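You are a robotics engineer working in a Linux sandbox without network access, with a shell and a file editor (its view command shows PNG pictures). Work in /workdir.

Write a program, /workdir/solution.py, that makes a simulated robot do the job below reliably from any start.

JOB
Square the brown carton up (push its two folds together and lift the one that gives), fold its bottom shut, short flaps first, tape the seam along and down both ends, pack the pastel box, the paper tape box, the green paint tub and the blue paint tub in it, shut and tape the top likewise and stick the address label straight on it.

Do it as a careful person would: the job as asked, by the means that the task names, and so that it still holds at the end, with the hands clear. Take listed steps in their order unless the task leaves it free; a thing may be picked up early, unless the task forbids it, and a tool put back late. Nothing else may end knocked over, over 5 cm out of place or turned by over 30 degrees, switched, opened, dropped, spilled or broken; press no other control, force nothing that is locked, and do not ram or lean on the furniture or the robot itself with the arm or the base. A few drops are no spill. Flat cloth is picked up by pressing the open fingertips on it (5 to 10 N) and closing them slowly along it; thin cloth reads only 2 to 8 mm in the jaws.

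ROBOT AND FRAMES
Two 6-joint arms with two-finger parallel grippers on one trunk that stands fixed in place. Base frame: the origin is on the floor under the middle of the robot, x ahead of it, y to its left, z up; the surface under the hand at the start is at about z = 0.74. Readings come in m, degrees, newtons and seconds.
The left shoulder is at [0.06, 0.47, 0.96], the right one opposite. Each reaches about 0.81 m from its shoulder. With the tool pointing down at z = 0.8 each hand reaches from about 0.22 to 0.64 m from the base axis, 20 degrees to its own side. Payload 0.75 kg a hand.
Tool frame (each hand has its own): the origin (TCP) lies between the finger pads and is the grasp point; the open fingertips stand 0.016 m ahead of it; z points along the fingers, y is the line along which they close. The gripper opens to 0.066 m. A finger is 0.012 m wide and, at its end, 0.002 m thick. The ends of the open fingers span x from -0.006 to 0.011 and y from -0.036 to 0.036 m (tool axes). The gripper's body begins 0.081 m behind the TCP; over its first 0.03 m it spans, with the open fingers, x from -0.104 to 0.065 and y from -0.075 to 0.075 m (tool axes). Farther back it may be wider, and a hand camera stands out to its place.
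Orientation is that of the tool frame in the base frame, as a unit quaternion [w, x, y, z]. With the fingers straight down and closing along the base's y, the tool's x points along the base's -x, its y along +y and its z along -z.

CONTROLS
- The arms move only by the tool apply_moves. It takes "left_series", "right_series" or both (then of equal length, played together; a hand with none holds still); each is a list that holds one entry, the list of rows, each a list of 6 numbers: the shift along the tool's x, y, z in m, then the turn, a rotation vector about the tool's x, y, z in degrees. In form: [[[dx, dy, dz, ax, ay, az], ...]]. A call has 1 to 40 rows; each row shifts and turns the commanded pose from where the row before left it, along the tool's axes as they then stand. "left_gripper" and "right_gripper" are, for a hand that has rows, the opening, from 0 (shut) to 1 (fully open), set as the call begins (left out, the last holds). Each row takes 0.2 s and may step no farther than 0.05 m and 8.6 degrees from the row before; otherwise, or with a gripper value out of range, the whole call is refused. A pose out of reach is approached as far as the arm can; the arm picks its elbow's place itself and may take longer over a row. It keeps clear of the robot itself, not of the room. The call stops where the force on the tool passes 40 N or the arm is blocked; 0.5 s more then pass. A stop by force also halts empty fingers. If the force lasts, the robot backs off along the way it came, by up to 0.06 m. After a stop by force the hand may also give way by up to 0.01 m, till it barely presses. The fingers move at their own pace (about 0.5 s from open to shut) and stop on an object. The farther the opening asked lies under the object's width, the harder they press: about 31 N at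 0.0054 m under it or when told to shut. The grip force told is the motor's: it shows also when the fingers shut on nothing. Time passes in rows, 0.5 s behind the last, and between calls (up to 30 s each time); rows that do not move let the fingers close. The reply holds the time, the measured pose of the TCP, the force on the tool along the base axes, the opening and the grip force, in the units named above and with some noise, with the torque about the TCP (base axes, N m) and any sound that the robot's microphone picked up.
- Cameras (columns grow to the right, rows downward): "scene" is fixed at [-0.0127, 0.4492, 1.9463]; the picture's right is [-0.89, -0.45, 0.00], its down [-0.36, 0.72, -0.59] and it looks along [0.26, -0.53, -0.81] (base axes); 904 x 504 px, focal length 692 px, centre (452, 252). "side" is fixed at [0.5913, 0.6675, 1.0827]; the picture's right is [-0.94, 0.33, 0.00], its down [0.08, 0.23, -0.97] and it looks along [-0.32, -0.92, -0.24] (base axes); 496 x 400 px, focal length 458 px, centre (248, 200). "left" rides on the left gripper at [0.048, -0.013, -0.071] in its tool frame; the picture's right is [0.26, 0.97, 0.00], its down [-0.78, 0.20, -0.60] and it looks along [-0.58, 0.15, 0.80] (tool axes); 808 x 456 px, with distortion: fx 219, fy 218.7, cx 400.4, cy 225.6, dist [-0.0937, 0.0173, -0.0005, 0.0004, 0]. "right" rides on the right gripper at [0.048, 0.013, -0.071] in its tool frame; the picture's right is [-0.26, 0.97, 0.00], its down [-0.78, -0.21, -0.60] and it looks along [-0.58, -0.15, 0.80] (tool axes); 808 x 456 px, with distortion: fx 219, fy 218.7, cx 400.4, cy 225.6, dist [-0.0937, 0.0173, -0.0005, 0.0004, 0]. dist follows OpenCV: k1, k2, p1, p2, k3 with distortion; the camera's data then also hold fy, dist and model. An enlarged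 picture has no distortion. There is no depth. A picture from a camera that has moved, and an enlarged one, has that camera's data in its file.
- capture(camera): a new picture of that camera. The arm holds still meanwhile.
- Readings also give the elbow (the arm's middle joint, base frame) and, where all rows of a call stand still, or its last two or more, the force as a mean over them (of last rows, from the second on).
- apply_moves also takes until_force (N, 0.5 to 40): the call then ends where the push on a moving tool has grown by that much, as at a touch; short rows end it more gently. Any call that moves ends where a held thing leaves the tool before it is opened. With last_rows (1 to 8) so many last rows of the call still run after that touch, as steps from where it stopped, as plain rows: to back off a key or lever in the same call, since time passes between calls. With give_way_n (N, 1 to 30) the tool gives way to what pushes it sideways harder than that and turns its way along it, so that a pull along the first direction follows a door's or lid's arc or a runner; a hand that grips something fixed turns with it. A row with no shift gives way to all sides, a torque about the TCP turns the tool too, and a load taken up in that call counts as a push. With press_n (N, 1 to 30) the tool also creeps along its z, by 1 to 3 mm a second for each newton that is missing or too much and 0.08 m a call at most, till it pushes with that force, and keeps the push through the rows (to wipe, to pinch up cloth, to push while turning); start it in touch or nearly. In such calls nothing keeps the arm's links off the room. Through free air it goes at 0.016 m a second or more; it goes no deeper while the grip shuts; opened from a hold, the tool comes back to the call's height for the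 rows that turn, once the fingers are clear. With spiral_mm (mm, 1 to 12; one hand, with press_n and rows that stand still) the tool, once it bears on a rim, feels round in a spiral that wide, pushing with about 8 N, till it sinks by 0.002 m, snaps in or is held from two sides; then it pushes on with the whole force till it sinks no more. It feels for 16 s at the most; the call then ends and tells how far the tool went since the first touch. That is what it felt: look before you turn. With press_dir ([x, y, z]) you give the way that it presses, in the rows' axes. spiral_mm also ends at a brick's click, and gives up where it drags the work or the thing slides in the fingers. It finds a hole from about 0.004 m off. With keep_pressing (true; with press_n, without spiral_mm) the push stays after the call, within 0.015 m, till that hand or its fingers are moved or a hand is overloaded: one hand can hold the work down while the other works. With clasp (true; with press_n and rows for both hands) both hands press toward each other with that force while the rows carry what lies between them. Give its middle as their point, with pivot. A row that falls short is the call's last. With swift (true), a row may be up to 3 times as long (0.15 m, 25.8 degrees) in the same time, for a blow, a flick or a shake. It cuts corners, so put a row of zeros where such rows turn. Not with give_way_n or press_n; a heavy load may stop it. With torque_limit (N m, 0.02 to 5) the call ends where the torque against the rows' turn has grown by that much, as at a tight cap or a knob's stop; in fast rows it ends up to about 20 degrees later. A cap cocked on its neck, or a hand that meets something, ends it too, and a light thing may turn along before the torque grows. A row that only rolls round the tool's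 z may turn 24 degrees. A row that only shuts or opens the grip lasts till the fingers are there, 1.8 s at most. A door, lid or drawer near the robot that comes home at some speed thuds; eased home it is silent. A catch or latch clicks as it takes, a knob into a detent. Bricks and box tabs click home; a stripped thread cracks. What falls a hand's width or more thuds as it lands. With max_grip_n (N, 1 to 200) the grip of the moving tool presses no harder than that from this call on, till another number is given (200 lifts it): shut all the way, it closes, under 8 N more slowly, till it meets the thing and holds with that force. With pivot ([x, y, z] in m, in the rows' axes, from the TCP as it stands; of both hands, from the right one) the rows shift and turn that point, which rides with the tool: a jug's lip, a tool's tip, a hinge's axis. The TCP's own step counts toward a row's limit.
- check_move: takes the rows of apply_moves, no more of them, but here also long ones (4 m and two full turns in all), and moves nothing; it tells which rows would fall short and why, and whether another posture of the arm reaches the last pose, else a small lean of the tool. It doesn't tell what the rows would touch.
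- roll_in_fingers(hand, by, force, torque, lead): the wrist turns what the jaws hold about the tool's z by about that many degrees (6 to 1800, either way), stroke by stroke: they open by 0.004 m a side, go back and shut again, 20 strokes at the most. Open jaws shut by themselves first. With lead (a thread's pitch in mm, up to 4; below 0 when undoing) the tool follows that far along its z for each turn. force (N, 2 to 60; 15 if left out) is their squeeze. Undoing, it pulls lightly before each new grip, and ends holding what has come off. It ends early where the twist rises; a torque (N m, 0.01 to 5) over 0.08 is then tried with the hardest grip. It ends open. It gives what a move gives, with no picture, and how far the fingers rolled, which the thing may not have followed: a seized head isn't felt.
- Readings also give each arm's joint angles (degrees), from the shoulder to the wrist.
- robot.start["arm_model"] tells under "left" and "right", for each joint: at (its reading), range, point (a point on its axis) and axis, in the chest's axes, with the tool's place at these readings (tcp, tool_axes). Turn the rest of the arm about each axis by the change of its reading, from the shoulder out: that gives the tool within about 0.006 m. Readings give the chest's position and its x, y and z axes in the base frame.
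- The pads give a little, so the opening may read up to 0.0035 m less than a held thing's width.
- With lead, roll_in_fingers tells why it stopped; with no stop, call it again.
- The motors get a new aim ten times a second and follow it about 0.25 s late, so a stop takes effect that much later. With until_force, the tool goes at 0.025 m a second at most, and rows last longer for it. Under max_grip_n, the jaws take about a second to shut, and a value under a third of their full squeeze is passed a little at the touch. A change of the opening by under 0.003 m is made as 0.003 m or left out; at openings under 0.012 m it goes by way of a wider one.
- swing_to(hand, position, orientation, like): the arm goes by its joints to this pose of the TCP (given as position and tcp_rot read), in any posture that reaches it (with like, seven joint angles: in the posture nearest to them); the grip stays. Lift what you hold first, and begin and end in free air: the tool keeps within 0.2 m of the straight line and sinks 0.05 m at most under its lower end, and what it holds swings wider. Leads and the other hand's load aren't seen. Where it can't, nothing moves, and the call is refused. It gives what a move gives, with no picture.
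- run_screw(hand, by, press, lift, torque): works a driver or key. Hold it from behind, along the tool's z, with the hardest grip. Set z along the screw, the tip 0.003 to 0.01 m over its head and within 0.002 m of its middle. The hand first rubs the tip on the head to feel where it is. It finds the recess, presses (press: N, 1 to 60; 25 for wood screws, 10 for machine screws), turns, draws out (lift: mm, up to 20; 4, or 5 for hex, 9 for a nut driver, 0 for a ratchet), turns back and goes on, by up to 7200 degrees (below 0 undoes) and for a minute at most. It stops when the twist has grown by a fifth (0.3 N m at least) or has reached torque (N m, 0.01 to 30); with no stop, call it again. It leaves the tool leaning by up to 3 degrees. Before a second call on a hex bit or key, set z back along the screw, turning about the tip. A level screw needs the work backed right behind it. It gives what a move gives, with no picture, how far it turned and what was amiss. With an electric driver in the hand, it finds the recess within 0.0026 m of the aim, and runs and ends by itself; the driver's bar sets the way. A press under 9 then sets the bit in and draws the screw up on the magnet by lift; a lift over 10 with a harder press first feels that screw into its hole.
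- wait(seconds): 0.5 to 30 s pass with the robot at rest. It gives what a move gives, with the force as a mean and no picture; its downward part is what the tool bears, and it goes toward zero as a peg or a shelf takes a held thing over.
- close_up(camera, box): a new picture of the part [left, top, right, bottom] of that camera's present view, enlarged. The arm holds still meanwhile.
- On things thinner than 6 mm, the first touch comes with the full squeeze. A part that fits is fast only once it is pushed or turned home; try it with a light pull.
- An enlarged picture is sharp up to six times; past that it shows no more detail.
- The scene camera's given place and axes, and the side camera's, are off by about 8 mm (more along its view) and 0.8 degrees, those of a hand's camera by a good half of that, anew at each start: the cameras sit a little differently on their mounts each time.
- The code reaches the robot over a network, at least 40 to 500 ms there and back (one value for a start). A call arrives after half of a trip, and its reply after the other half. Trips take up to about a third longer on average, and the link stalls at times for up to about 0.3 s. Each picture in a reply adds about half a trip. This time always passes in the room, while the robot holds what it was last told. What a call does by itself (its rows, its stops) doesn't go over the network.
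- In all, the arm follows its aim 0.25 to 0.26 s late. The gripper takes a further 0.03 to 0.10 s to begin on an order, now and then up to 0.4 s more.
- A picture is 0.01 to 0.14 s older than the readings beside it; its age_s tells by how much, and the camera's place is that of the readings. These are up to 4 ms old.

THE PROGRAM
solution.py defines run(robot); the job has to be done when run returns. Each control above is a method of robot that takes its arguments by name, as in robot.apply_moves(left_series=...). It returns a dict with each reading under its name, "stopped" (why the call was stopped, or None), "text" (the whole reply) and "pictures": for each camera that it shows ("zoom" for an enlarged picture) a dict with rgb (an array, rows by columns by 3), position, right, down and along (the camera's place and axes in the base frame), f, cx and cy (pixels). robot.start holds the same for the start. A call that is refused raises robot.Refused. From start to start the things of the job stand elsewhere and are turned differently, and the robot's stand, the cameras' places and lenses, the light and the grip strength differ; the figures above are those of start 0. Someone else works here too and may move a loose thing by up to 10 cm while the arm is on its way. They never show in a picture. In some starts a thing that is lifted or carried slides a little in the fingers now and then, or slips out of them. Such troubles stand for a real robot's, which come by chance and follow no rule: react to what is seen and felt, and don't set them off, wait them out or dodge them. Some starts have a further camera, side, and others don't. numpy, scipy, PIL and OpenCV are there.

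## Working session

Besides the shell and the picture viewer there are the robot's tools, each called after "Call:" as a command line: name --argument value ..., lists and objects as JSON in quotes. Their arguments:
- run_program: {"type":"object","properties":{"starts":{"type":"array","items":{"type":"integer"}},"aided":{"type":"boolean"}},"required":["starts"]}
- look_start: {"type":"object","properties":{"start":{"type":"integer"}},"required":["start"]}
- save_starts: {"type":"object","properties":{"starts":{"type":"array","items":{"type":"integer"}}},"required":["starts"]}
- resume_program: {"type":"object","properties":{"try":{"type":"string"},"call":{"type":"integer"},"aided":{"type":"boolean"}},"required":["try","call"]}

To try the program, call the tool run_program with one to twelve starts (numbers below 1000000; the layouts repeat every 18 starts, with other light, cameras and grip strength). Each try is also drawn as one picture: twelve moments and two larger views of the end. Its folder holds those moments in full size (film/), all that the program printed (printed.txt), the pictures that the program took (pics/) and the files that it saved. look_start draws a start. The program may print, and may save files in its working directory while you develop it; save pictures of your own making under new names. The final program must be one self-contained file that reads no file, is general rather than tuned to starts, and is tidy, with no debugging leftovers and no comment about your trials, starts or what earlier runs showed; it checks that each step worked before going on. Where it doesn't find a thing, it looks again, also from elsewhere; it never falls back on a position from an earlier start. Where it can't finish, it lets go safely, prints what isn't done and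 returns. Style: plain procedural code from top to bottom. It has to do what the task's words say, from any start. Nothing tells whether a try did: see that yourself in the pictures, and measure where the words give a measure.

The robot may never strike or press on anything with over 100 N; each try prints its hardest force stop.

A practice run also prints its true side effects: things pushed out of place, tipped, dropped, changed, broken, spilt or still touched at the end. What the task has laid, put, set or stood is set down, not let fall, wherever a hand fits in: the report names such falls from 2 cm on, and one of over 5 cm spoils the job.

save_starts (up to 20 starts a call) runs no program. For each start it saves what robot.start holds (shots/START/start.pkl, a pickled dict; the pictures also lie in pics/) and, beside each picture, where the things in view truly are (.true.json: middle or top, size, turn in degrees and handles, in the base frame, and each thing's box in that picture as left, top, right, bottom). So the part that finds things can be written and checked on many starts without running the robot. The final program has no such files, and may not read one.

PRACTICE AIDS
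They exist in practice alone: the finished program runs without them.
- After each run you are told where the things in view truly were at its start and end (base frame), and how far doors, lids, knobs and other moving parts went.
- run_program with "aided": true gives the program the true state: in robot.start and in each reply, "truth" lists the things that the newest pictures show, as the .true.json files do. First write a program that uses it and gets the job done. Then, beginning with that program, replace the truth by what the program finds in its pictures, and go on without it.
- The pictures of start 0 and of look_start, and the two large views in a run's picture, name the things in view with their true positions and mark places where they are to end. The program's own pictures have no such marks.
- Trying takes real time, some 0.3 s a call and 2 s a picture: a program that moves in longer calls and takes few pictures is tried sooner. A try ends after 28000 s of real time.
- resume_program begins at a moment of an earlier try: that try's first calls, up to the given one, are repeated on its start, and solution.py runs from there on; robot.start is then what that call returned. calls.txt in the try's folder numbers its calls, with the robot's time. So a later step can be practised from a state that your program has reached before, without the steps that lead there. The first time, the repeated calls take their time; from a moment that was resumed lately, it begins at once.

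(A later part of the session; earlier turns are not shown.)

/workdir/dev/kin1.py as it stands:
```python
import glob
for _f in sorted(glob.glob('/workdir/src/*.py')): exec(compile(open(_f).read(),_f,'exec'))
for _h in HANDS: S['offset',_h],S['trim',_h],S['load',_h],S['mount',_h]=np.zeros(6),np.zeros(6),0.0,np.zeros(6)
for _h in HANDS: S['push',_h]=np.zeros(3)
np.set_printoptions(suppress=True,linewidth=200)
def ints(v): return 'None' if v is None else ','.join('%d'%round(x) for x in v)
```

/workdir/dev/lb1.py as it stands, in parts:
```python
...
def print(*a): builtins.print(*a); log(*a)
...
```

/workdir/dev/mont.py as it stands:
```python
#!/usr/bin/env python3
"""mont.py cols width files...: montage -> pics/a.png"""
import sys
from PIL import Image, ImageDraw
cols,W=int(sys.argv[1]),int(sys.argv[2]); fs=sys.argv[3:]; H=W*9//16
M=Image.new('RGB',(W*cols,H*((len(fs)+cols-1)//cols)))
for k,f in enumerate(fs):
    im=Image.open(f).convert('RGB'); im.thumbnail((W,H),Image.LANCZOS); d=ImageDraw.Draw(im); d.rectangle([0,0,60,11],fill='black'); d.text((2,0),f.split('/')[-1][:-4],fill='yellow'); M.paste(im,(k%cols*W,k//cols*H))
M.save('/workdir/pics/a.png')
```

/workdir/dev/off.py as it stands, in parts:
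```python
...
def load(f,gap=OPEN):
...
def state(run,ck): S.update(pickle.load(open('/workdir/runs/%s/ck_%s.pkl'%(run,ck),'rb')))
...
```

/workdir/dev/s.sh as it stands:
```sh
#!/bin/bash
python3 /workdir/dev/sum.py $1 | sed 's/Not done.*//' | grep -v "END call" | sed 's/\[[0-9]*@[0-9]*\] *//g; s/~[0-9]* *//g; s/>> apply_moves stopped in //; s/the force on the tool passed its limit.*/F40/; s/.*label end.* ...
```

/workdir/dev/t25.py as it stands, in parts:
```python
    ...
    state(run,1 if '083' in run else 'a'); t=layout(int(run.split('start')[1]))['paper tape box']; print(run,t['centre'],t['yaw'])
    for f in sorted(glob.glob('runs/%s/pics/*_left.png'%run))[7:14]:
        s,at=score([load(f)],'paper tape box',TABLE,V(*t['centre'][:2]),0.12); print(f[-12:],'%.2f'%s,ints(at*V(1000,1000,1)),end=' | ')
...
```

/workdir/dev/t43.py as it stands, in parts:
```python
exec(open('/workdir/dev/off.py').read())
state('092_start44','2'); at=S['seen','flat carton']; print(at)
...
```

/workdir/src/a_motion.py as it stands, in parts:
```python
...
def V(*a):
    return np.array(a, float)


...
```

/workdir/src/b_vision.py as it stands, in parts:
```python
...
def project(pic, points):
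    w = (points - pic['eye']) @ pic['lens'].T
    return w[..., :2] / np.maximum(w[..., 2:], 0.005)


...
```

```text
truly, at the start (base frame, m): brown carton middle [0.399, -0.245, 0.742], turned -69.0 degrees; pastel box middle [0.447, -0.04, 0.75], turned -4.0 degrees; brown carton inside top [0.358, -0.262, 0.813], turned -69.0 degrees; paper tape box middle [0.452, 0.068, 0.755], turned 23.0 degrees; green paint tub middle [0.359, 0.058, 0.76], turned 4.0 degrees; blue paint tub middle [0.311, 0.165, 0.76], turned 135.0 degrees; address label middle [0.563, 0.05, 0.815], turned -96.0 degrees; green brush pen cap middle [0.317, 0.24, 0.768], turned -90.0 degrees; orange brush pen cap middle [0.317, 0.28, 0.768], turned -90.0 degrees; brown carton left bottom flap middle [0.311, -0.247, 0.748], turned to 0.0 degrees (shut 90.0, open 0.0); brown carton left wall middle [0.388, -0.217, 0.748], turned to 2.0 degrees (shut 90.0, open 0.0); label feeder middle [0.601, 0.046, 0.777], turned -96.0 degrees; pink brush pen cap middle [0.317, 0.32, 0.768], turned -90.0 degrees; pillar knob middle [0.522, 0.25, 0.765], turned -90.0 degrees; brown carton front bottom flap middle [0.319, -0.277, 0.742], turned to 0.0 degrees (shut 90.0, open 0.0); brown carton left top flap middle [0.465, -0.187, 0.748], turned to 0.0 degrees (shut 90.0, open 0.0)
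truly, at the end (base frame, m): brown carton middle [0.309, -0.194, 0.792], turned 151.0 degrees; pastel box middle [0.408, -0.144, 0.757], turned 63.0 degrees; brown carton inside top [0.344, -0.131, 0.748], turned 151.0 degrees; paper tape box middle [0.353, -0.109, 0.759], turned 61.0 degrees; green paint tub middle [0.362, -0.091, 0.794], turned -75.0 degrees; blue paint tub middle [0.34, -0.131, 0.794], turned 72.0 degrees; address label middle [0.359, -0.103, 0.845], turned -118.0 degrees; blue brush pen cap middle [0.317, 0.36, 0.768], turned -90.0 degrees; pink brush pen cap middle [0.317, 0.32, 0.768], turned -90.0 degrees; red brush pen cap middle [0.317, 0.4, 0.768], turned -90.0 degrees; brown carton front top flap middle [0.327, -0.162, 0.843], turned to 90.4 degrees (shut 90.0, open 0.0); orange brush pen cap middle [0.317, 0.28, 0.768], turned -90.0 degrees; green brush pen cap middle [0.317, 0.24, 0.768], turned -90.0 degrees; cap board middle [0.317, 0.36, 0.751], turned -90.0 degrees; brown carton left top flap middle [0.399, -0.163, 0.833], turned to 100.5 degrees (shut 90.0, open 0.0); pen deck middle [0.407, 0.36, 0.756], turned -90.0 degrees
truly, parts that move: brown carton left bottom flap turns from 90 (shut) to 0 (open) degrees: 0 at the start, 0 to 161.3 on the way, 89.7 at the end; brown carton left wall turns from 90 (shut) to 0 (open) degrees: 2 at the start, 2 to 134.3 on the way, 87.3 at the end; brown carton front bottom flap turns from 90 (shut) to 0 (open) degrees: 0 at the start, -0.3 to 90.5 on the way, 90 at the end; brown carton left top flap turns from 90 (shut) to 0 (open) degrees: 0 at the start, 0 to 165.1 on the way, 100.5 at the end; brown carton back bottom flap turns from 90 (shut) to 0 (open) degrees: 0 at the start,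 0 to 90.6 on the way, 90 at the end; brown carton front top flap turns from 90 (shut) to 0 (open) degrees: 0 at the start, -80.4 to 90.6 on the way, 90.4 at the end; brown carton back wall turns from 90 (shut) to 0 (open) degrees: 178 at the start, 45.7 to 178 on the way, 92.7 at the end; brown carton back top flap turns from 90 (shut) to 0 (open) degrees: 0 at the start, -81 to 90.7 on the way, 90.6 at the end

start 123: the program ran to its end; ended at 1899 s after 741 calls; force stops 0; side effects: none; picture: runs/098_start123/film.png
truly, at the start (base frame, m): brown carton middle [0.3, -0.228, 0.742], turned 25.0 degrees; pastel box middle [0.342, -0.015, 0.75], turned -4.0 degrees; brown carton inside top [0.318, -0.269, 0.813], turned 25.0 degrees; paper tape box middle [0.394, 0.083, 0.755], turned -39.0 degrees; green paint tub middle [0.248, 0.018, 0.76], turned -20.0 degrees; blue paint tub middle [0.279, 0.141, 0.76], turned 94.0 degrees; address label middle [0.536, -0.005, 0.815], turned -87.0 degrees; brown carton front bottom flap middle [0.336, -0.307, 0.742], turned to 0.0 degrees (shut 90.0, open 0.0); brown carton left bottom flap middle [0.307, -0.316, 0.748], turned to 0.0 degrees (shut 90.0, open 0.0); brown carton back top flap middle [0.39, -0.091, 0.751], turned to 0.0 degrees (shut 90.0, open 0.0); brown carton back bottom flap middle [0.463, -0.247, 0.751], turned to 0.0 degrees (shut 90.0, open 0.0); brown carton left wall middle [0.272, -0.241, 0.748], turned to 2.0 degrees (shut 90.0, open 0.0); brown carton back wall middle [0.426, -0.169, 0.751], turned to 178.0 degrees (shut 90.0, open 0.0); pillar knob middle [0.422, 0.25, 0.765], turned -90.0 degrees; green brush pen cap middle [0.217, 0.24, 0.768], turned -90.0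 degrees; pillar middle [0.482, 0.25, 0.78], turned -90.0 degrees
truly, at the end (base frame, m): brown carton middle [0.298, -0.199, 0.792], turned 151.0 degrees; pastel box middle [0.392, -0.147, 0.757], turned -117.0 degrees; brown carton inside top [0.333, -0.136, 0.748], turned 151.0 degrees; paper tape box middle [0.339, -0.118, 0.759], turned -120.0 degrees; green paint tub middle [0.349, -0.093, 0.794], turned -13.0 degrees; blue paint tub middle [0.327, -0.134, 0.794], turned 32.0 degrees; address label middle [0.343, -0.108, 0.845], turned -119.0 degrees; brown carton front top flap middle [0.316, -0.167, 0.843], turned to 90.4 degrees (shut 90.0, open 0.0); blue brush pen cap middle [0.217, 0.36, 0.768], turned -90.0 degrees; red brush pen cap middle [0.217, 0.4, 0.768], turned -90.0 degrees; pink brush pen cap middle [0.217, 0.32, 0.768], turned -90.0 degrees; pen deck middle [0.307, 0.36, 0.756], turned -90.0 degrees; purple brush pen cap middle [0.217, 0.44, 0.768], turned -90.0 degrees; orange brush pen cap middle [0.217, 0.28, 0.768], turned -90.0 degrees; deck rest middle [0.307, 0.36, 0.746], turned -90.0 degrees; brown carton left top flap middle [0.388, -0.168, 0.833], turned to 100.4 degrees (shut 90.0, open 0.0)
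truly, parts that move: brown carton front bottom flap turns from 90 (shut) to 0 (open) degrees: 0 at the start, 0 to 90.6 on the way, 90 at the end; brown carton left bottom flap turns from 90 (shut) to 0 (open) degrees: 0 at the start, 0 to 166.8 on the way, 89.7 at the end; brown carton back top flap turns from 90 (shut) to 0 (open) degrees: 0 at the start, -80.5 to 90.6 on the way, 90.6 at the end; brown carton back bottom flap turns from 90 (shut) to 0 (open) degrees: 0 at the start, 0 to 90.6 on the way, 90 at the end; brown carton left wall turns from 90 (shut) to 0 (open) degrees: 2 at the start, 2 to 132.6 on the way, 87.2 at the end; brown carton back wall turns from 90 (shut) to 0 (open) degrees: 178 at the start, 47.4 to 178 on the way, 92.8 at the end; brown carton left top flap turns from 90 (shut) to 0 (open) degrees: 0 at the start, 0 to 165.4 on the way, 100.4 at the end; brown carton front top flap turns from 90 (shut) to 0 (open) degrees: 0 at the start, -80.9 to 90.6 on the way, 90.4 at the end

start 124: the program ran to its end; ended at 164 s after 57 calls; force stops 0; side effects: none; picture: runs/098_start124/film.png
truly, at the start (base frame, m): brown carton middle [0.381, -0.217, 0.742], turned -75.0 degrees; pastel box middle [0.415, 0.026, 0.75], turned 39.0 degrees; brown carton inside top [0.338, -0.229, 0.813], turned -75.0 degrees; paper tape box middle [0.288, 0.038, 0.755], turned 42.0 degrees; green paint tub middle [0.214, -0.095, 0.76], turned 97.0 degrees; blue paint tub middle [0.41, 0.217, 0.76], turned 170.0 degrees; address label middle [0.515, 0.079, 0.815], turned -84.0 degrees; brown carton back top flap middle [0.501, -0.33, 0.751], turned to 0.0 degrees (shut 90.0, open 0.0); brown carton back wall middle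 [0.418, -0.352, 0.751], turned to 178.0 degrees (shut 90.0, open 0.0); brown carton back bottom flap middle [0.334, -0.375, 0.751], turned to 0.0 degrees (shut 90.0, open 0.0); brown carton front top flap middle [0.464, -0.195, 0.742], turned to 0.0 degrees (shut 90.0, open 0.0); leaflet middle [0.691, -0.251, 0.873], turned -86.0 degrees; brown carton left top flap middle [0.452, -0.167, 0.748], turned to 0.0 degrees (shut 90.0, open 0.0); label feeder middle [0.553, 0.084, 0.777], turned -84.0 degrees; brown carton left wall middle [0.373, -0.188, 0.748], turned to 2.0 degrees (shut 90.0, open 0.0); brown carton front bottom flap middle [0.298, -0.24, 0.742], turned to 0.0 degrees (shut 90.0, open 0.0)
truly, at the end (base frame, m): brown carton middle [0.381, -0.217, 0.742], turned -75.0 degrees; pastel box middle [0.415, 0.026, 0.75], turned 39.0 degrees; brown carton inside top [0.338, -0.229, 0.813], turned -75.0 degrees; paper tape box middle [0.288, 0.038, 0.755], turned 42.0 degrees; green paint tub middle [0.214, -0.095, 0.76], turned 97.0 degrees; blue paint tub middle [0.41, 0.217, 0.76], turned 170.0 degrees; address label middle [0.515, 0.079, 0.815], turned -84.0 degrees; pink brush pen cap middle [0.217, 0.37, 0.768], turned -90.0 degrees; orange brush pen cap middle [0.217, 0.33, 0.768], turned -90.0 degrees; green brush pen cap middle [0.217, 0.29, 0.768], turned -90.0 degrees; pen deck middle [0.307, 0.41, 0.756], turned -90.0 degrees; pillar knob middle [0.422, 0.36, 0.765], turned -90.0 degrees; deck rest middle [0.307, 0.41, 0.746], turned -90.0 degrees; pillar knob middle [0.422, 0.3, 0.765], turned -90.0 degrees; cap board middle [0.217, 0.41, 0.751], turned -90.0 degrees; pillar middle [0.482, 0.36, 0.78], turned -90.0 degrees
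truly, parts that move: brown carton back top flap turns from 90 (shut) to 0 (open) degrees: 0 at the start, 0 to 0 on the way, 0 at the end; brown carton back wall turns from 90 (shut) to 0 (open) degrees: 178 at the start, 178 to 178 on the way, 178 at the end; brown carton back bottom flap turns from 90 (shut) to 0 (open) degrees: 0 at the start, 0 to 0 on the way, 0 at the end; brown carton front top flap turns from 90 (shut) to 0 (open) degrees: 0 at the start, 0 to 0 on the way, 0 at the end; brown carton left top flap turns from 90 (shut) to 0 (open) degrees: 0 at the start, 0 to 0 on the way, 0 at the end; brown carton left wall turns from 90 (shut) to 0 (open) degrees: 2 at the start, 2 to 2 on the way, 2 at the end; brown carton front bottom flap turns from 90 (shut) to 0 (open) degrees: 0 at the start, 0 to 0 on the way, 0 at the end; brown carton left bottom flap turns from 90 (shut) to 0 (open) degrees: 0 at the start, 0 to 0 on the way, 0 at the end
Stopped, as the tape gun was not found. Not done: set the goods aside; square the carton up; stand it bottom up; fold the bottom shut; tape the bottom; turn the carton over; open its top wide; pack the goods; fold the top shut; tape the top; stick the label on.
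```

```bash
cd /workdir; dev/s.sh 98; cat runs/098_start124/log.txt | cut -c1-150; sed -n '/== 9/,$p' runs/098_start121/log.txt | cut -c1-220
```

```text
 098_start108 short(l98 r100 l0 r0) R R R RR RR RR R RR R RR R R S tapeTrue short(l90 r97 l94 r98) R R R R R RR R RR R RR R R S tapeTrue   label 4,39,53 1 
 098_start110 short(l98 r97 l1 r1) R R R R R RR RR R RR R R R R S tapeTrue short(l90 r94 l95 r101) R R R RR RR RR R RR RR R R RSR S tapeTrue   label 5,32,53 -1 
 098_start112 short(l101 r98 l0 r0) R R R R R RR R RR R RR R R R R S tapeTrue     329 >> apply_moves right hand out of reach, approached as far as the arm can: row 3 (row 3: the arm would meet the robot's body;  short(l90 r96 l101 r95) R R R R R R RR R RR RR R RSR S tapeTrue   label 7,36,53 1 
 098_start113 short(l95 r96 l0 r0) R R R RR RR R RR R RR RR R R S tapeTrue short(l90 r93 l97 r98) R R R R R R RR R RR RR R RSR S tapeTrue   label -2,31,53 2 
 098_start114 !83 grasp [left, blue paint tub, 0] False !89 grasp [left, blue paint tub, 1] False short(l95 r97 l0 r0) R R R RR RR R RR RR R RR R R S tapeTrue short(l90 r94 l98 r97) RSRSR R R RR RR R R RR RR R R R SRS tapeTrue   label -2,34,53 3 
 098_start115 short(l101 r100 l0 r0) R R R RR RR R RR RR R RR R R S tapeTrue short(l90 r97 l92 r99) R R R RR RR RR R RR RR R R R SRSRS tapeTrue   label 6,37,53 -1 
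 098_start117 short(l94 r99 l1 r0) R R R R SRR tapeFalse R R R RR RR R RR RR R RR R R S tapeTrue R R R RR RR R RR RR R RR R R S tapeTrue short(l90 r96 l99 r99) R R R RR RR RR R RR RR R R R SRS tapeTrue   label 3,32,53 -0 
 098_start118 !107 find [left, pastel box, 0] False !119 find [left, pastel box, 1] False !131 find [left, pastel box, 2] False !143 find [left, pastel box, 3] False !155 find [left, pastel box, 4] False !167 find [left, pastel box, 5] False !179 find [left, pastel box, 6] False !191 find [left, pastel box, 7] False     Stopped, as the pastel box could not be taken 
 098_start121 !54 grasp [left, green paint tub, 0] False short(l97 r97 l0 r0) R R R RR RR R RR RR R RR R R S tapeTrue     318 >> apply_moves right hand out of reach, approached as far as the arm can: row 17 (row 17: the arm would meet the robot's body  short(l90 r94 l100 r99)     501 row 2 (right hand): F40      505 row 7 (right hand): F40      509 row 6 (right hand): F40      Stopped, as the right arm is held up on its way to [ 0.322 -0.637 0.816]  label 30,247,23 10 
 098_start122 !87 grasp [left, blue paint tub, 0] False short(l97 r100 l2 r1) R R R R R RR R RR R RR R R R R S tapeTrue short(l90 r97 l101 r101) R R R R R R RR R RR RR R R SRS tapeTrue   label 4,27,53 0 
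 098_start123 !56 grasp [left, green paint tub, 0] False short(l102 r99 l0 r0) R R R RR R R RR RR R RR R R S tapeTrue short(l90 r96 l100 r99) R R R RR RR RR R R RR RR R R S tapeTrue   label -5,24,53 -1 
 098_start124 !42 find_gun [0] False !47 find_gun [1] False !52 find_gun [2] False     Stopped, as the tape gun was not found 

== 0 look the table over
  34   match flat carton 0.33 390,-210,-80 err 9,7,-5
MARK 1 37 t 102
== 1 set the goods aside
  40   match tape gun 0.25 378,-530,-10 err 32,14,-8
  42   match tape gun 0.19 405,-483,207 err 59,61,29
  42 !! find_gun [0] False
  45   match tape gun 0.26 378,-534,0 err 32,10,2
  47   match tape gun 0.20 348,-483,-62 err 2,61,-60
  47 !! find_gun [1] False
  50   match tape gun 0.26 378,-534,0 err 32,10,2
  52   match tape gun 0.21 349,-482,-62 err 3,62,-60
  52 !! find_gun [2] False
Stopped, as the tape gun was not found. Not done: set the goods aside; square the carton up; stand it bottom up; fold the bottom shut; tape the bottom
END call 57 t 164
== 9 fold the top shut
 464 >> apply_moves stopped in row 1 (left hand): the held thing left the tool; the commanded pose is now the measured o
 469 >> apply_moves stopped in row 1 (right hand): the held thing left the tool; the commanded pose is now the measured 
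       pinch l g 12.7 lag 0,2,3 r g 10.9 lag 1,-1,2
       B short 342,-130,792 yaw 152 tilt 90 lw 87.3 | B l90 r94 f? b? | T l100 r99 f-47 b-47
 481   fit 0.79 341,-130 -28.6 93.3 -47.2 -48.2
 481 see_carton 95 -48.321 -> [-47.198, -48.225]
 490 fold_long -48.321 -> True
       B long 344,-130,792 yaw 152 tilt 90 lw 87.2 | B l? r? f90 b90 | T l100 r99 f52 b53
 495   fit 0.85 342,-130 -28.9 93.2 54.0 55.8
 495 see_carton 95 52 -> [54.011, 55.829]
       B  344,-130,792 yaw 152 tilt 90 lw 87.2 | B l? r94 f90 b? | T l100 r99 f52 b53
MARK 10 495 t 1257
== 10 tape the top
 498   match tape gun 0.62 368,-592,28 err -3,2,-1
 500   match tape gun 0.66 370,-593,29 err -1,1,0
 501 >> apply_moves stopped in row 2 (right hand): the force on the tool passed its limit at 40 N (the readings are from
 505 >> apply_moves stopped in row 7 (right hand): the force on the tool passed its limit at 40 N (the readings are from
 509 >> apply_moves stopped in row 6 (right hand): the force on the tool passed its limit at 40 N (the readings are from
Stopped, as the right arm is held up on its way to [ 0.322 -0.637  0.816]. Not done: tape the top; stick the label on.
 517   label end 488,72,815 yaw -109.0 tilt 0 [0.814, 0.816] in tool -278,-204,233 on box 30,247,23 10 gap 66.00 lag -3,-1,-2
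       T pastel box 404,-145,757 yaw 62.0 tilt 0 [0.747, 0.767]
       T paper tape box 349,-114,759 yaw 61.0 tilt 0 [0.744, 0.774]
       T green paint tub 358,-94,794 yaw 15.0 tilt 0 [0.773, 0.815]
       T blue paint tub 335,-136,794 yaw -54.0 tilt 0 [0.774, 0.815]
END call 517 t 1301
```

```bash
cd /workdir && ls runs/098_start124/pics | grep png | tr '\n' ' '; rm -f pics/a.png; python3 dev/mont.py 2 640 $(ls runs/098_start124/pics/*_scene.png | tail -1) $(ls runs/098_start124/pics/*_right.png | tail -2) $(ls runs/098_start124/pics/*_left.png | tail -1)
```

```text
000_left.png 000_right.png 000_scene.png 000_side.png 007_scene.png 010_right.png 013_right.png 016_right.png 019_right.png 021_right.png 024_right.png 029_left.png 032_left.png 035_left.png 038_left.png 041_left.png 043_left.png 052_scene.png 054_right.png 057_right.png 058_scene.png 061_right.png 064_right.png 065_scene.png 068_right.png 071_right.png 
```

View /workdir/pics/a.png

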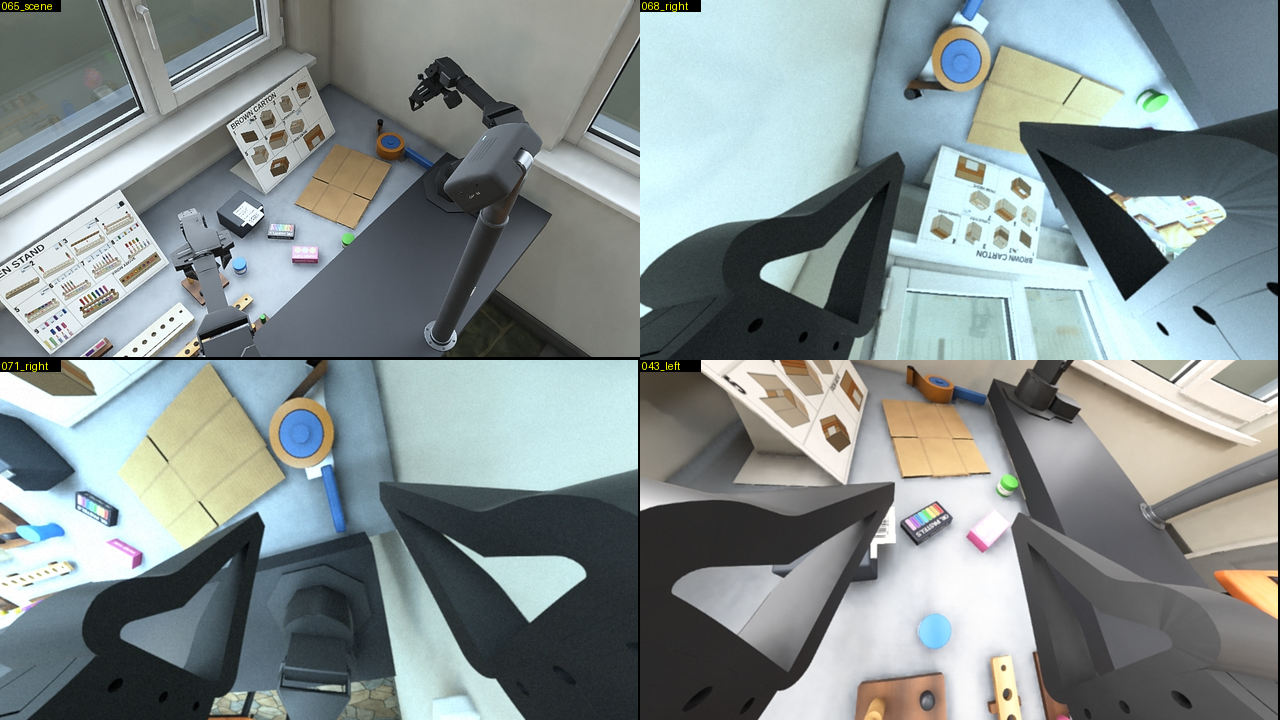

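```bash
cd /workdir && cat dev/off.py; python3 - <<'E'
import pickle,glob,numpy as np
for f in sorted(glob.glob('/workdir/runs/09[1258]_*/ck_1.pkl')):
    S=pickle.load(open(f,'rb')); print(f.split('/')[3].ljust(13),*[np.round(S['white',n],2) for n in('left','right','scene')],np.round(S['offset','right'],1))
E
```

```text
exec(open('/workdir/dev/kin1.py').read())
import pickle,json,glob
from PIL import Image
def raw(f):
    d=json.load(open(f[:-4]+'.json')); d['rgb']=np.array(Image.open(f).convert('RGB')); return d
def load(f,gap=OPEN):
    d=raw(f); name=f[:-4].split('_')[-1]
    if name in HANDS:
        s=SIDE[name]; M=np.c_[V(0.26*s,0.97,0),V(-0.78,0.205*s,-0.6),V(-0.58,0.15*s,0.8)]; U,_,W=np.linalg.svd(M); M=U@W
        U,_,W=np.linalg.svd(np.c_[d['right'],d['down'],d['along']]@M.T); R=U@W
        p=np.array(d['position'])-R@V(0.048,-0.013*s,-0.071); off=S['offset',name]; S['offset',name]=np.zeros(6)
        L=LIMITS.copy(); LIMITS[:,0]-=10; LIMITS[:,1]+=10; q=ik(name,p,R)
        LIMITS[:]=L; S['offset',name]=off; S['read',name]=q; S['gap',name]=gap
    return prepare(name,d)
def state(run,ck): S.update(pickle.load(open('/workdir/runs/%s/ck_%s.pkl'%(run,ck),'rb')))
_s=open('/workdir/dev/dbg.py').read(); exec(_s[_s.index('LAST=[]'):_s.index('def traced')])
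091_start55   [1.01 1.01 0.98] [0.98 1.01 1.01] [1.04 1.   0.96] [ 0.5  0.3 -0.1  0.1 -0.4  0.8]
091_start57   [1.01 1.   0.99] [1. 1. 1.] [0.97 1.   1.04] [-0.6 -0.1  0.1  1.6  1.3  2.9]
091_start58   [0.98 1.   1.02] [1.01 0.99 1.  ] [0.99 0.99 1.02] [-0.6 -0.5  0.8  1.8 -0.6 -3.5]
091_start61   [1. 1. 1.] [1.03 1.01 0.96] [0.99 1.02 0.99] [-0.9  0.   0.1  2.4  0.1 -2.8]
091_start62   [0.99 1.   1.01] [1. 1. 1.] [0.97 1.   1.03] [ 0.8  0.4 -0.6 -2.5  1.5 -1.5]
091_start63   [0.96 1.   1.04] [0.98 1.   1.02] [1.01 1.   1.  ] [ 1.1  0.1  0.3 -2.7 -0.5  1.4]
091_start64   [1.   1.   0.99] [0.98 1.01 1.01] [0.98 1.01 1.02] [ 0.   0.4 -0.7 -0.7  2.6 -2. ]
091_start65   [1. 1. 1.] [1.02 1.   0.98] [1.   0.99 1.01] [-0.3  0.4 -0.3 -1.7  1.7 -0.9]
091_start66   [1.   1.01 0.99] [1.   0.99 1.01] [1.03 0.99 0.98] [-0.3 -0.3  0.1  0.6 -1.3 -1.3]
091_start69   [1.   0.98 1.01] [1.   0.99 1.  ] [1.03 0.99 0.98] [ 0.8  0.1  0.4 -0.6 -3.6 -1.2]
091_start70   [0.97 1.   1.03] [0.98 1.01 1.01] [0.99 1.   1.01] [-0.1  0.   0.2 -0.2  1.3  1. ]
091_start71   [0.99 1.02 0.99] [0.99 1.01 1.01] [1.01 1.   0.99] [-0.9 -0.2  0.   1.7  0.8 -0.8]
092_start36   [1.01 0.99 1.  ] [0.99 1.   1.01] [0.97 1.   1.03] [-1.   0.1  0.2  1.3  2.1 -0. ]
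092_start38   [1.1  0.98 0.92] [1.07 0.99 0.94] [1.02 1.   0.98] [ 1.   0.   0.2 -0.9 -0.5  1.4]
092_start39   [1. 1. 1.] [1.01 1.   0.99] [1.03 0.99 0.98] [-0.5 -0.   0.   1.6  1.3  4.4]
092_start44   [0.98 1.   1.02] [1.01 1.   0.98] [1.   1.01 0.99] [ 0.6  0.5 -0.7 -2.5  1.5 -1.9]
092_start48   [1.02 1.01 0.97] [1.01 1.01 0.98] [1.06 1.   0.94] [-0.3 -0.4 -0.   0.6 -1.2 -1.3]
092_start55   [1.01 1.01 0.98] [0.98 1.01 1.01] [1.04 1.   0.96] [ 0.5  0.2 -0.1  0.1 -0.4  0.8]
092_start57   [1.01 1.   0.99] [1. 1. 1.] [0.97 1.   1.04] [-0.6 -0.2  0.2  1.6  1.3  2.9]
092_start58   [0.98 1.   1.02] [1.01 0.99 1.  ] [0.99 0.99 1.02] [-0.6 -0.5  0.8  1.8 -0.6 -3.5]
092_start61   [1. 1. 1.] [1.03 1.01 0.96] [0.99 1.02 0.99] [-0.8  0.1  0.1  2.4  0.1 -2.8]
092_start69   [1.   0.98 1.01] [1.   0.99 1.  ] [1.03 0.99 0.98] [ 1.2 -0.2  0.2 -0.9 -3.4 -0.7]
092_start70   [0.97 1.   1.03] [0.98 1.01 1.01] [0.99 1.   1.01] [-0.1  0.   0.2 -0.2  1.3  1. ]
092_start87   [1.05 0.99 0.97] [1.01 1.   0.99] [1.02 1.02 0.96] [ 1.  -0.1  0.1 -0.9 -3.3 -0.7]
095_start36   [1.01 0.99 1.  ] [0.99 1.   1.01] [0.97 1.   1.03] [-1.   0.3  0.1  1.3  2.1  0. ]
095_start38   [1.1  0.99 0.92] [1.07 0.99 0.94] [1.02 1.01 0.98] [ 0.9  0.   0.3 -0.9 -0.5  1.4]
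095_start44   [0.98 1.   1.02] [1.01 1.   0.98] [1.   1.01 0.99] [ 0.7  0.4 -0.7 -2.5  1.5 -1.8]
095_start48   [1.02 1.01 0.97] [1.01 1.01 0.98] [1.06 1.   0.94] [-0.3 -0.4  0.1  0.6 -1.3 -1.3]
095_start55   [1.01 1.01 0.98] [0.98 1.01 1.01] [1.04 1.   0.96] [ 0.6  0.3 -0.1  0.1 -0.4  0.8]
095_start57   [1.01 1.   0.99] [1. 1. 1.] [0.97 1.   1.04] [-0.6 -0.2  0.1  1.6  1.3  2.9]
095_start65   [1. 1. 1.] [1.02 1.   0.98] [1.   0.99 1.01] [-0.4  0.4 -0.3 -1.7  1.7 -0.9]
095_start66   [1.   1.01 0.99] [1.   0.99 1.01] [1.03 0.99 0.98] [-0.2 -0.4  0.1  0.6 -1.3 -1.1]
095_start71   [0.99 1.02 0.99] [0.99 1.01 1.01] [1.01 1.   0.99] [-0.9 -0.2  0.   1.7  0.8 -0.9]
095_start87   [1.05 0.99 0.97] [1.01 1.   0.99] [1.02 1.02 0.96] [ 1.1 -0.2  0.1 -0.9 -3.3 -0.6]
098_start108  [0.97 1.01 1.02] [0.99 0.99 1.02] [1.01 0.99 1.  ] [-1.3  0.3  0.2  1.3  2.  -0.6]
098_start110  [0.99 1.   1.  ] [0.97 1.01 1.02] [0.99 1.01 1.  ] [ 0.8  0.1  0.1 -0.9 -0.5  1.4]
098_start112  [0.98 1.   1.02] [1.05 0.99 0.96] [1.01 1.   0.99] [-0.6 -0.4  0.9  1.7 -0.6 -3.9]
098_start113  [1.02 1.01 0.97] [1.01 1.01 0.98] [1.02 1.01 0.97] [-0.5 -0.2  0.1 -0.7  0.8  1.7]
098_start114  [0.95 1.   1.05] [0.99 1.   1.01] [1. 1. 1.] [-1.  -0.   0.   1.4 -0.2 -1. ]
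098_start115  [1.01 1.   1.  ] [0.96 1.   1.03] [0.99 1.   1.01] [-0.9  0.2  0.1  2.4  0.1 -2.8]
098_start117  [1.02 1.   0.98] [1.02 1.   0.98] [1.03 1.   0.97] [ 0.9 -0.2  0.4 -2.6 -0.5  1.1]
098_start118  [1.02 0.99 0.99] [1.04 0.99 0.97] [0.97 1.01 1.03] [-0.1  0.3 -0.6 -0.7  2.6 -1.3]
098_start121  [1.02 1.   0.98] [1.   1.01 0.99] [1.01 1.   0.99] [-0.7  0.2 -0.1  2.3  0.4  2.6]
098_start122  [0.95 1.   1.05] [0.97 0.99 1.04] [0.98 0.99 1.03] [ 1.2  0.   0.  -1.3 -1.2  1.8]
098_start123  [0.97 0.99 1.05] [0.97 1.   1.03] [0.97 1.   1.03] [ 1.2 -0.1  0.1 -0.9 -3.4 -0.3]
098_start124  [0.99 1.   1.01] [1.08 1.08 0.84] [0.92 1.   1.08] [ 5.2  8.8  2.6 -0.6 -5.6 -1.3]
```

```bash
cd /workdir && grep -n "pastel" runs/098_start118/log.txt | head -12 | cut -c1-150; grep -n "pastel" runs/095_start38/log.txt | head -12 | cut -c1-150; ls shots | tr '\n' ' '; ls runs/098_start118/pics | grep png | tail -44 | tr '\n' ' '
```

```text
6:  48   match pastel box 0.23 453,50,60 err -3,-5,-2
9: 107   match pastel box 0.05 446,55,67 err -10,0,5
10: 107 !! find ['left', 'pastel box', 0] False
11:       T pastel box 456,55,750 yaw 62.0 tilt 0 [0.74, 0.76]
12: 117   match pastel box 0.22 453,53,60 err -3,-2,-2
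13: 119   match pastel box 0.01 523,127,30 err 67,72,-32
14: 119 !! find ['left', 'pastel box', 1] False
15:       T pastel box 456,55,750 yaw 62.0 tilt 0 [0.74, 0.76]
16: 129   match pastel box 0.23 453,53,60 err -3,-2,-2
17: 131   match pastel box 0.14 448,52,70 err -8,-3,8
18: 131 !! find ['left', 'pastel box', 2] False
19:       T pastel box 456,55,750 yaw 62.0 tilt 0 [0.74, 0.76]
7:  49   match pastel box 0.22 477,32,350 err -6,1,-3
11: 110   match pastel box 0.05 477,26,341 err -6,-5,-12
12: 110 !! find ['left', 'pastel box', 0] False
13:       T pastel box 483,31,750 yaw -7.0 tilt 0 [0.74, 0.76]
14: 122   match pastel box 0.08 477,32,351 err -6,1,-2
15: 122 !! find ['left', 'pastel box', 1] False
16:       T pastel box 483,31,750 yaw -7.0 tilt 0 [0.74, 0.76]
17: 144 !! grasp ['left', 'pastel box', 2] False
18:       T pastel box 483,31,750 yaw -7.0 tilt 0 [0.74, 0.76]
19: 146   match pastel box 0.01 467,31,341 err -16,0,-12
20: 146 !! find ['left', 'pastel box', 3] False
21:       T pastel box 483,31,750 yaw -7.0 tilt 0 [0.74, 0.76]
0 1 10 11 12 13 14 15 16 17 2 3 4 5 6 7 8 9 142_left.png 144_left.png 147_left.png 149_scene.png 151_left.png 153_left.png 155_left.png 157_left.png 160_left.png 162_scene.png 164_left.png 166_left.png 168_left.png 170_left.png 173_left.png 175_scene.png 177_left.png 179_left.png 181_left.png 183_left.png 185_left.png 188_scene.png 190_left.png 192_left.png 194_left.png 196_left.png 199_left.png 201_scene.png 203_left.png 205_left.png 207_left.png 209_left.png 211_left.png 213_scene.png 215_left.png 217_left.png 219_left.png 221_left.png 223_left.png 225_scene.png 227_left.png 229_left.png 231_left.png 233_left.png 
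```

```bash
cd /workdir && python3 - <<'E'
exec(open('/workdir/dev/off.py').read())
ims=[]
for run,c,fs in (('098_start118',V(0.456,0.055,0.76),[135,147,160,173,185,199,211,223]),):
    state(run,'1'); al=sorted(glob.glob('runs/%s/pics/*_left.png'%run))
    sel=[]
    for f in al:
        pic=load(f); d=np.linalg.norm(pic['eye']-c)
        if d<0.23 and int(f.split('/')[-1][:3])>125: sel.append((f,pic))
    for f,pic in sel[:8]:
        uv=project(pic,c[None])[0].astype(int); im=np.clip(pic['rgb'],0,255).astype(np.uint8)
        im=np.pad(im,((100,100),(100,100),(0,0)))[uv[1]+20:uv[1]+180,uv[0]+20:uv[0]+180]; im=cv2.resize(im,None,fx=2,fy=2); cv2.putText(im,f[-12:],(2,12),0,0.45,(255,0,0),1); ims.append(im)
while len(ims)%4: ims.append(0*ims[0])
cv2.imwrite('pics/a.png',np.vstack([np.hstack(ims[k:k+4]) for k in range(0,len(ims),4)])[...,::-1])
E
```

```text
(no output)
```

View /workdir/pics/a.png

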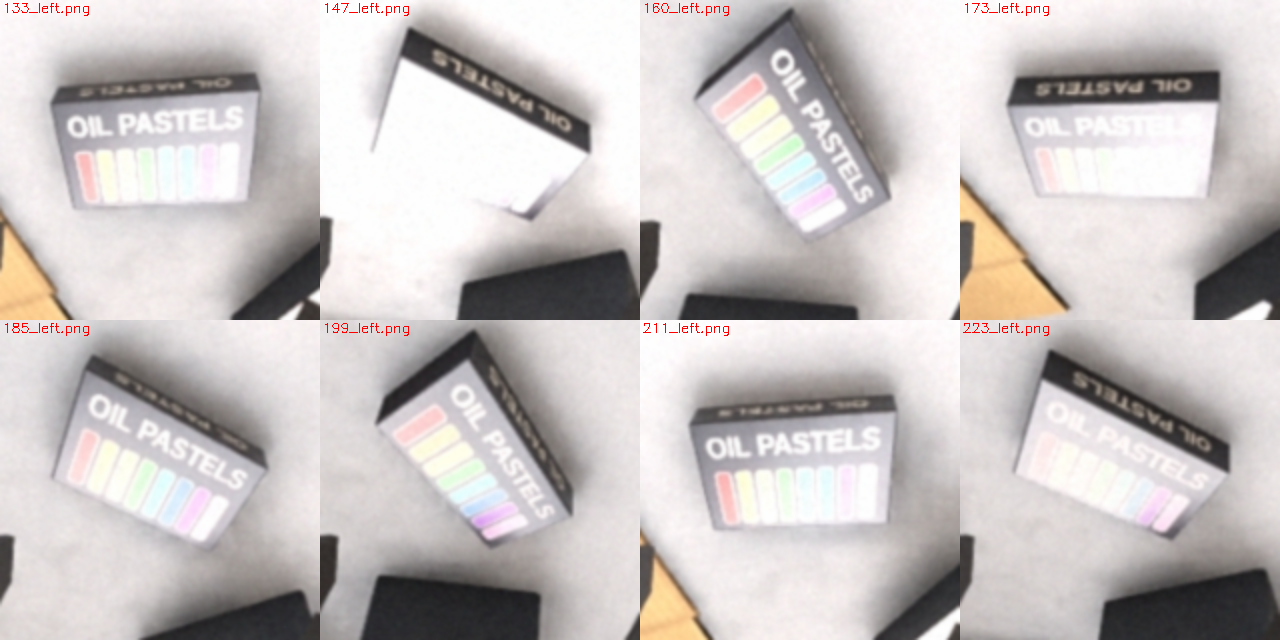

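```bash
cd /workdir && grep -n "tape gun\|== \|>>.*stopped" runs/098_start121/log.txt | grep -v "held thing" | cut -c1-170; grep -h "meet the robot" runs/098_start1{12,21}/log.txt | cut -c1-250; sed -n '/== 5/,/== 6/p' runs/098_start117/log.txt | grep -v "fit \|hang" | cut -c1-150 | head -50
```

```text
1:== 0 look the table over
4:== 1 set the goods aside
5:  39   match tape gun 0.52 370,-514,-10 err -4,1,-4
6:  41   match tape gun 0.67 373,-514,-5 err -1,1,1
13:== 2 square the carton up
35:== 3 stand it bottom up
40:== 4 fold the bottom shut
54:== 5 tape the bottom
55: 247   match tape gun 0.68 373,-514,-5 err -1,1,1
99:       T blue tape gun 371,-594,769 yaw 29.0 tilt 0 [0.74, 0.798]
104:== 6 turn the carton over
109:== 7 open its top wide
114:== 8 pack the goods
124:== 9 fold the top shut
137:== 10 tape the top
138: 498   match tape gun 0.62 368,-592,28 err -3,2,-1
139: 500   match tape gun 0.66 370,-593,29 err -1,1,0
140: 501 >> apply_moves stopped in row 2 (right hand): the force on the tool passed its limit at 40 N (the readings are from
141: 505 >> apply_moves stopped in row 7 (right hand): the force on the tool passed its limit at 40 N (the readings are from
142: 509 >> apply_moves stopped in row 6 (right hand): the force on the tool passed its limit at 40 N (the readings are from
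 329 >> apply_moves  right hand out of reach, approached as far as the arm can: row 3 (row 3: the arm would meet the robot's body; 
 318 >> apply_moves  right hand out of reach, approached as far as the arm can: row 17 (row 17: the arm would meet the robot's body
== 5 tape the bottom
 250   match tape gun 0.66 471,-488,18 err 0,-2,1
 255 >> apply_moves stopped in row 9 (right hand): the held thing left the tool; the commanded pose is now the measured 
       T blue tape gun 472,-493,769 yaw 16.0 tilt 0 [0.74, 0.798]
 265   match tape gun 0.67 473,-495,17 err 1,-2,1
 274 see_carton 95 52 -> [55.752, 48.492]
 286    roll 130,-45,110 - lag 1,0,0 g 21.8 true 136,6,-53 pry 1 sw -2 box -3,5
 288    roll 130,-45,110 - lag 1,0,-1 g 21.8 true 139,-4,-53 pry 1 sw 0 box -3,5
 293    roll 90,-31,110 - lag 7,-4,-3 g 22.1 true 116,-6,-48 pry 3 sw 0 box -4,5
 294    roll 86,-29,110 R lag 7,-4,-4 g 22.4 true 116,-5,-48 pry 5 sw -0 box -5,5
 295    roll 86,-11,110 - lag 6,-4,1 g 22.4 true 115,-6,-25 pry 5 sw 0 box -5,5
 296    roll 82,-9,110 R lag 7,-5,2 g 22.4 true 115,-7,-24 pry 5 sw 0 box -5,5
 297    roll 82,7,110 R lag 7,-5,0 g 22.4 true 115,-5,-9 pry 5 sw -0 box -5,5
 298    roll 94,26,95 - lag 0,0,-3 g 21.8 true 105,-1,15 pry 2 sw 0 box -5,6
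 300    roll 94,26,95 - lag -1,-1,1 g 21.8 true 104,-3,20 pry 2 sw 0 box -5,6
 301    roll 67,12,87 R lag 11,-5,-9 g 22.7 true 116,-7,-6 pry 6 sw -1 box -7,4
 302    roll 40,3,82 - lag 14,-6,-8 g 25.3 true 116,-10,-8 pry 10 sw 0 box -11,1
 303    roll 67,24,87 - lag -1,-1,2 g 21.8 true 70,3,17 pry -1 sw -2 box -5,5
 305    roll 67,24,87 - lag -1,0,2 g 21.8 true 67,0,24 pry -1 sw -0 box -5,5
 308 >> apply_moves  heard: snap, rip, rip
 308    roll 40,0,82 SRR lag 0,-2,12 g 21.8 true 49,-9,12 pry 1 sw 2 box -2,6
 312 >> apply_moves  heard: snap
 312 lay_tape -> False
       B taped 309,-119,861 yaw -15 tilt 90 lw 87.2 | B l94 r99 f90 b91 | T l? r? f? b2
       gun in tool 47,-16,52 tilt 88 [0.976, 1.309]
       T blue tape gun 466,-489,769 yaw 18.0 tilt 0 [0.74, 0.798]
 324 see_carton 95 90 -> [76.593, 85.964]
 326   match tape gun 0.68 466,-491,18 err 0,-2,0
 332 >> apply_moves stopped in row 10 (right hand): the held thing left the tool; the commanded pose is now the measured
       T blue tape gun 468,-496,769 yaw 17.0 tilt 0 [0.74, 0.798]
 342   match tape gun 0.68 468,-498,17 err 0,-2,0
 351 see_carton 95 52 -> [60.066, 80.016]
 361    roll 130,-45,110 - lag 0,-1,0 g 21.8 true 135,-6,-51 pry 1 sw 1 box -1,5
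 363    roll 130,-45,110 - lag 0,0,0 g 21.8 true 135,-3,-50 pry 1 sw 0 box -1,6
 364    roll 90,-31,110 - lag 7,-4,-4 g 22.1 true 117,-6,-49 pry 4 sw 0 box -2,5
 365    roll 86,-29,110 R lag 8,-4,-4 g 22.4 true 116,-3,-48 pry 5 sw -1 box -2,5
 366    roll 86,-11,110 - lag 7,-5,0 g 22.4 true 118,-5,-28 pry 5 sw -0 box -2,5
 367    roll 82,-9,110 R lag 9,-5,-5 g 22.7 true 117,-4,-32 pry 6 sw -0 box -3,5
 368    roll 82,7,110 - lag 8,-5,-2 g 22.7 true 117,-4,-12 pry 6 sw -0 box -3,5
 369    roll 78,9,110 R lag 10,-5,-6 g 22.7 true 117,-6,-16 pry 7 sw -0 box -3,4
 370    roll 94,26,95 - lag 2,0,-4 g 21.8 true 103,2,15 pry 1 sw -1 box -3,5
 372    roll 94,26,95 - lag 1,-1,1 g 21.8 true 105,-2,21 pry 2 sw 0 box -3,5
 373    roll 67,12,87 RR lag 2,-1,1 g 21.8 true 73,-3,11 pry 0 sw 0 box -2,6
 374    roll 40,12,82 RR lag 1,-2,1 g 21.8 true 45,-6,11 pry 0 sw 1 box -2,6
 382    roll 12,12,78 R lag 0,-1,1 g 21.8 true 18,-3,11 pry 1 sw 1 box -2,5
 383    roll -16,12,73 RR lag 1,-2,0 g 21.8 true -10,-5,11 pry 0 sw 1 box -2,5
 384    roll -44,12,67 RR lag 1,-2,0 g 21.8 true -36,-5,12 pry 1 sw 0 box -2,5
 385    roll -72,12,58 R lag 2,-2,-2 g 21.8 true -59,-5,12 pry 1 sw 0 box -2,4
 386    roll -100,10,50 RR lag 1,-1,-2 g 21.8 true -88,-4,12 pry 1 sw 0 box -2,4
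 387    roll -112,8,48 - lag 2,-2,-1 g 21.8 true -98,-4,13 pry 2 sw 0 box -2,4
```

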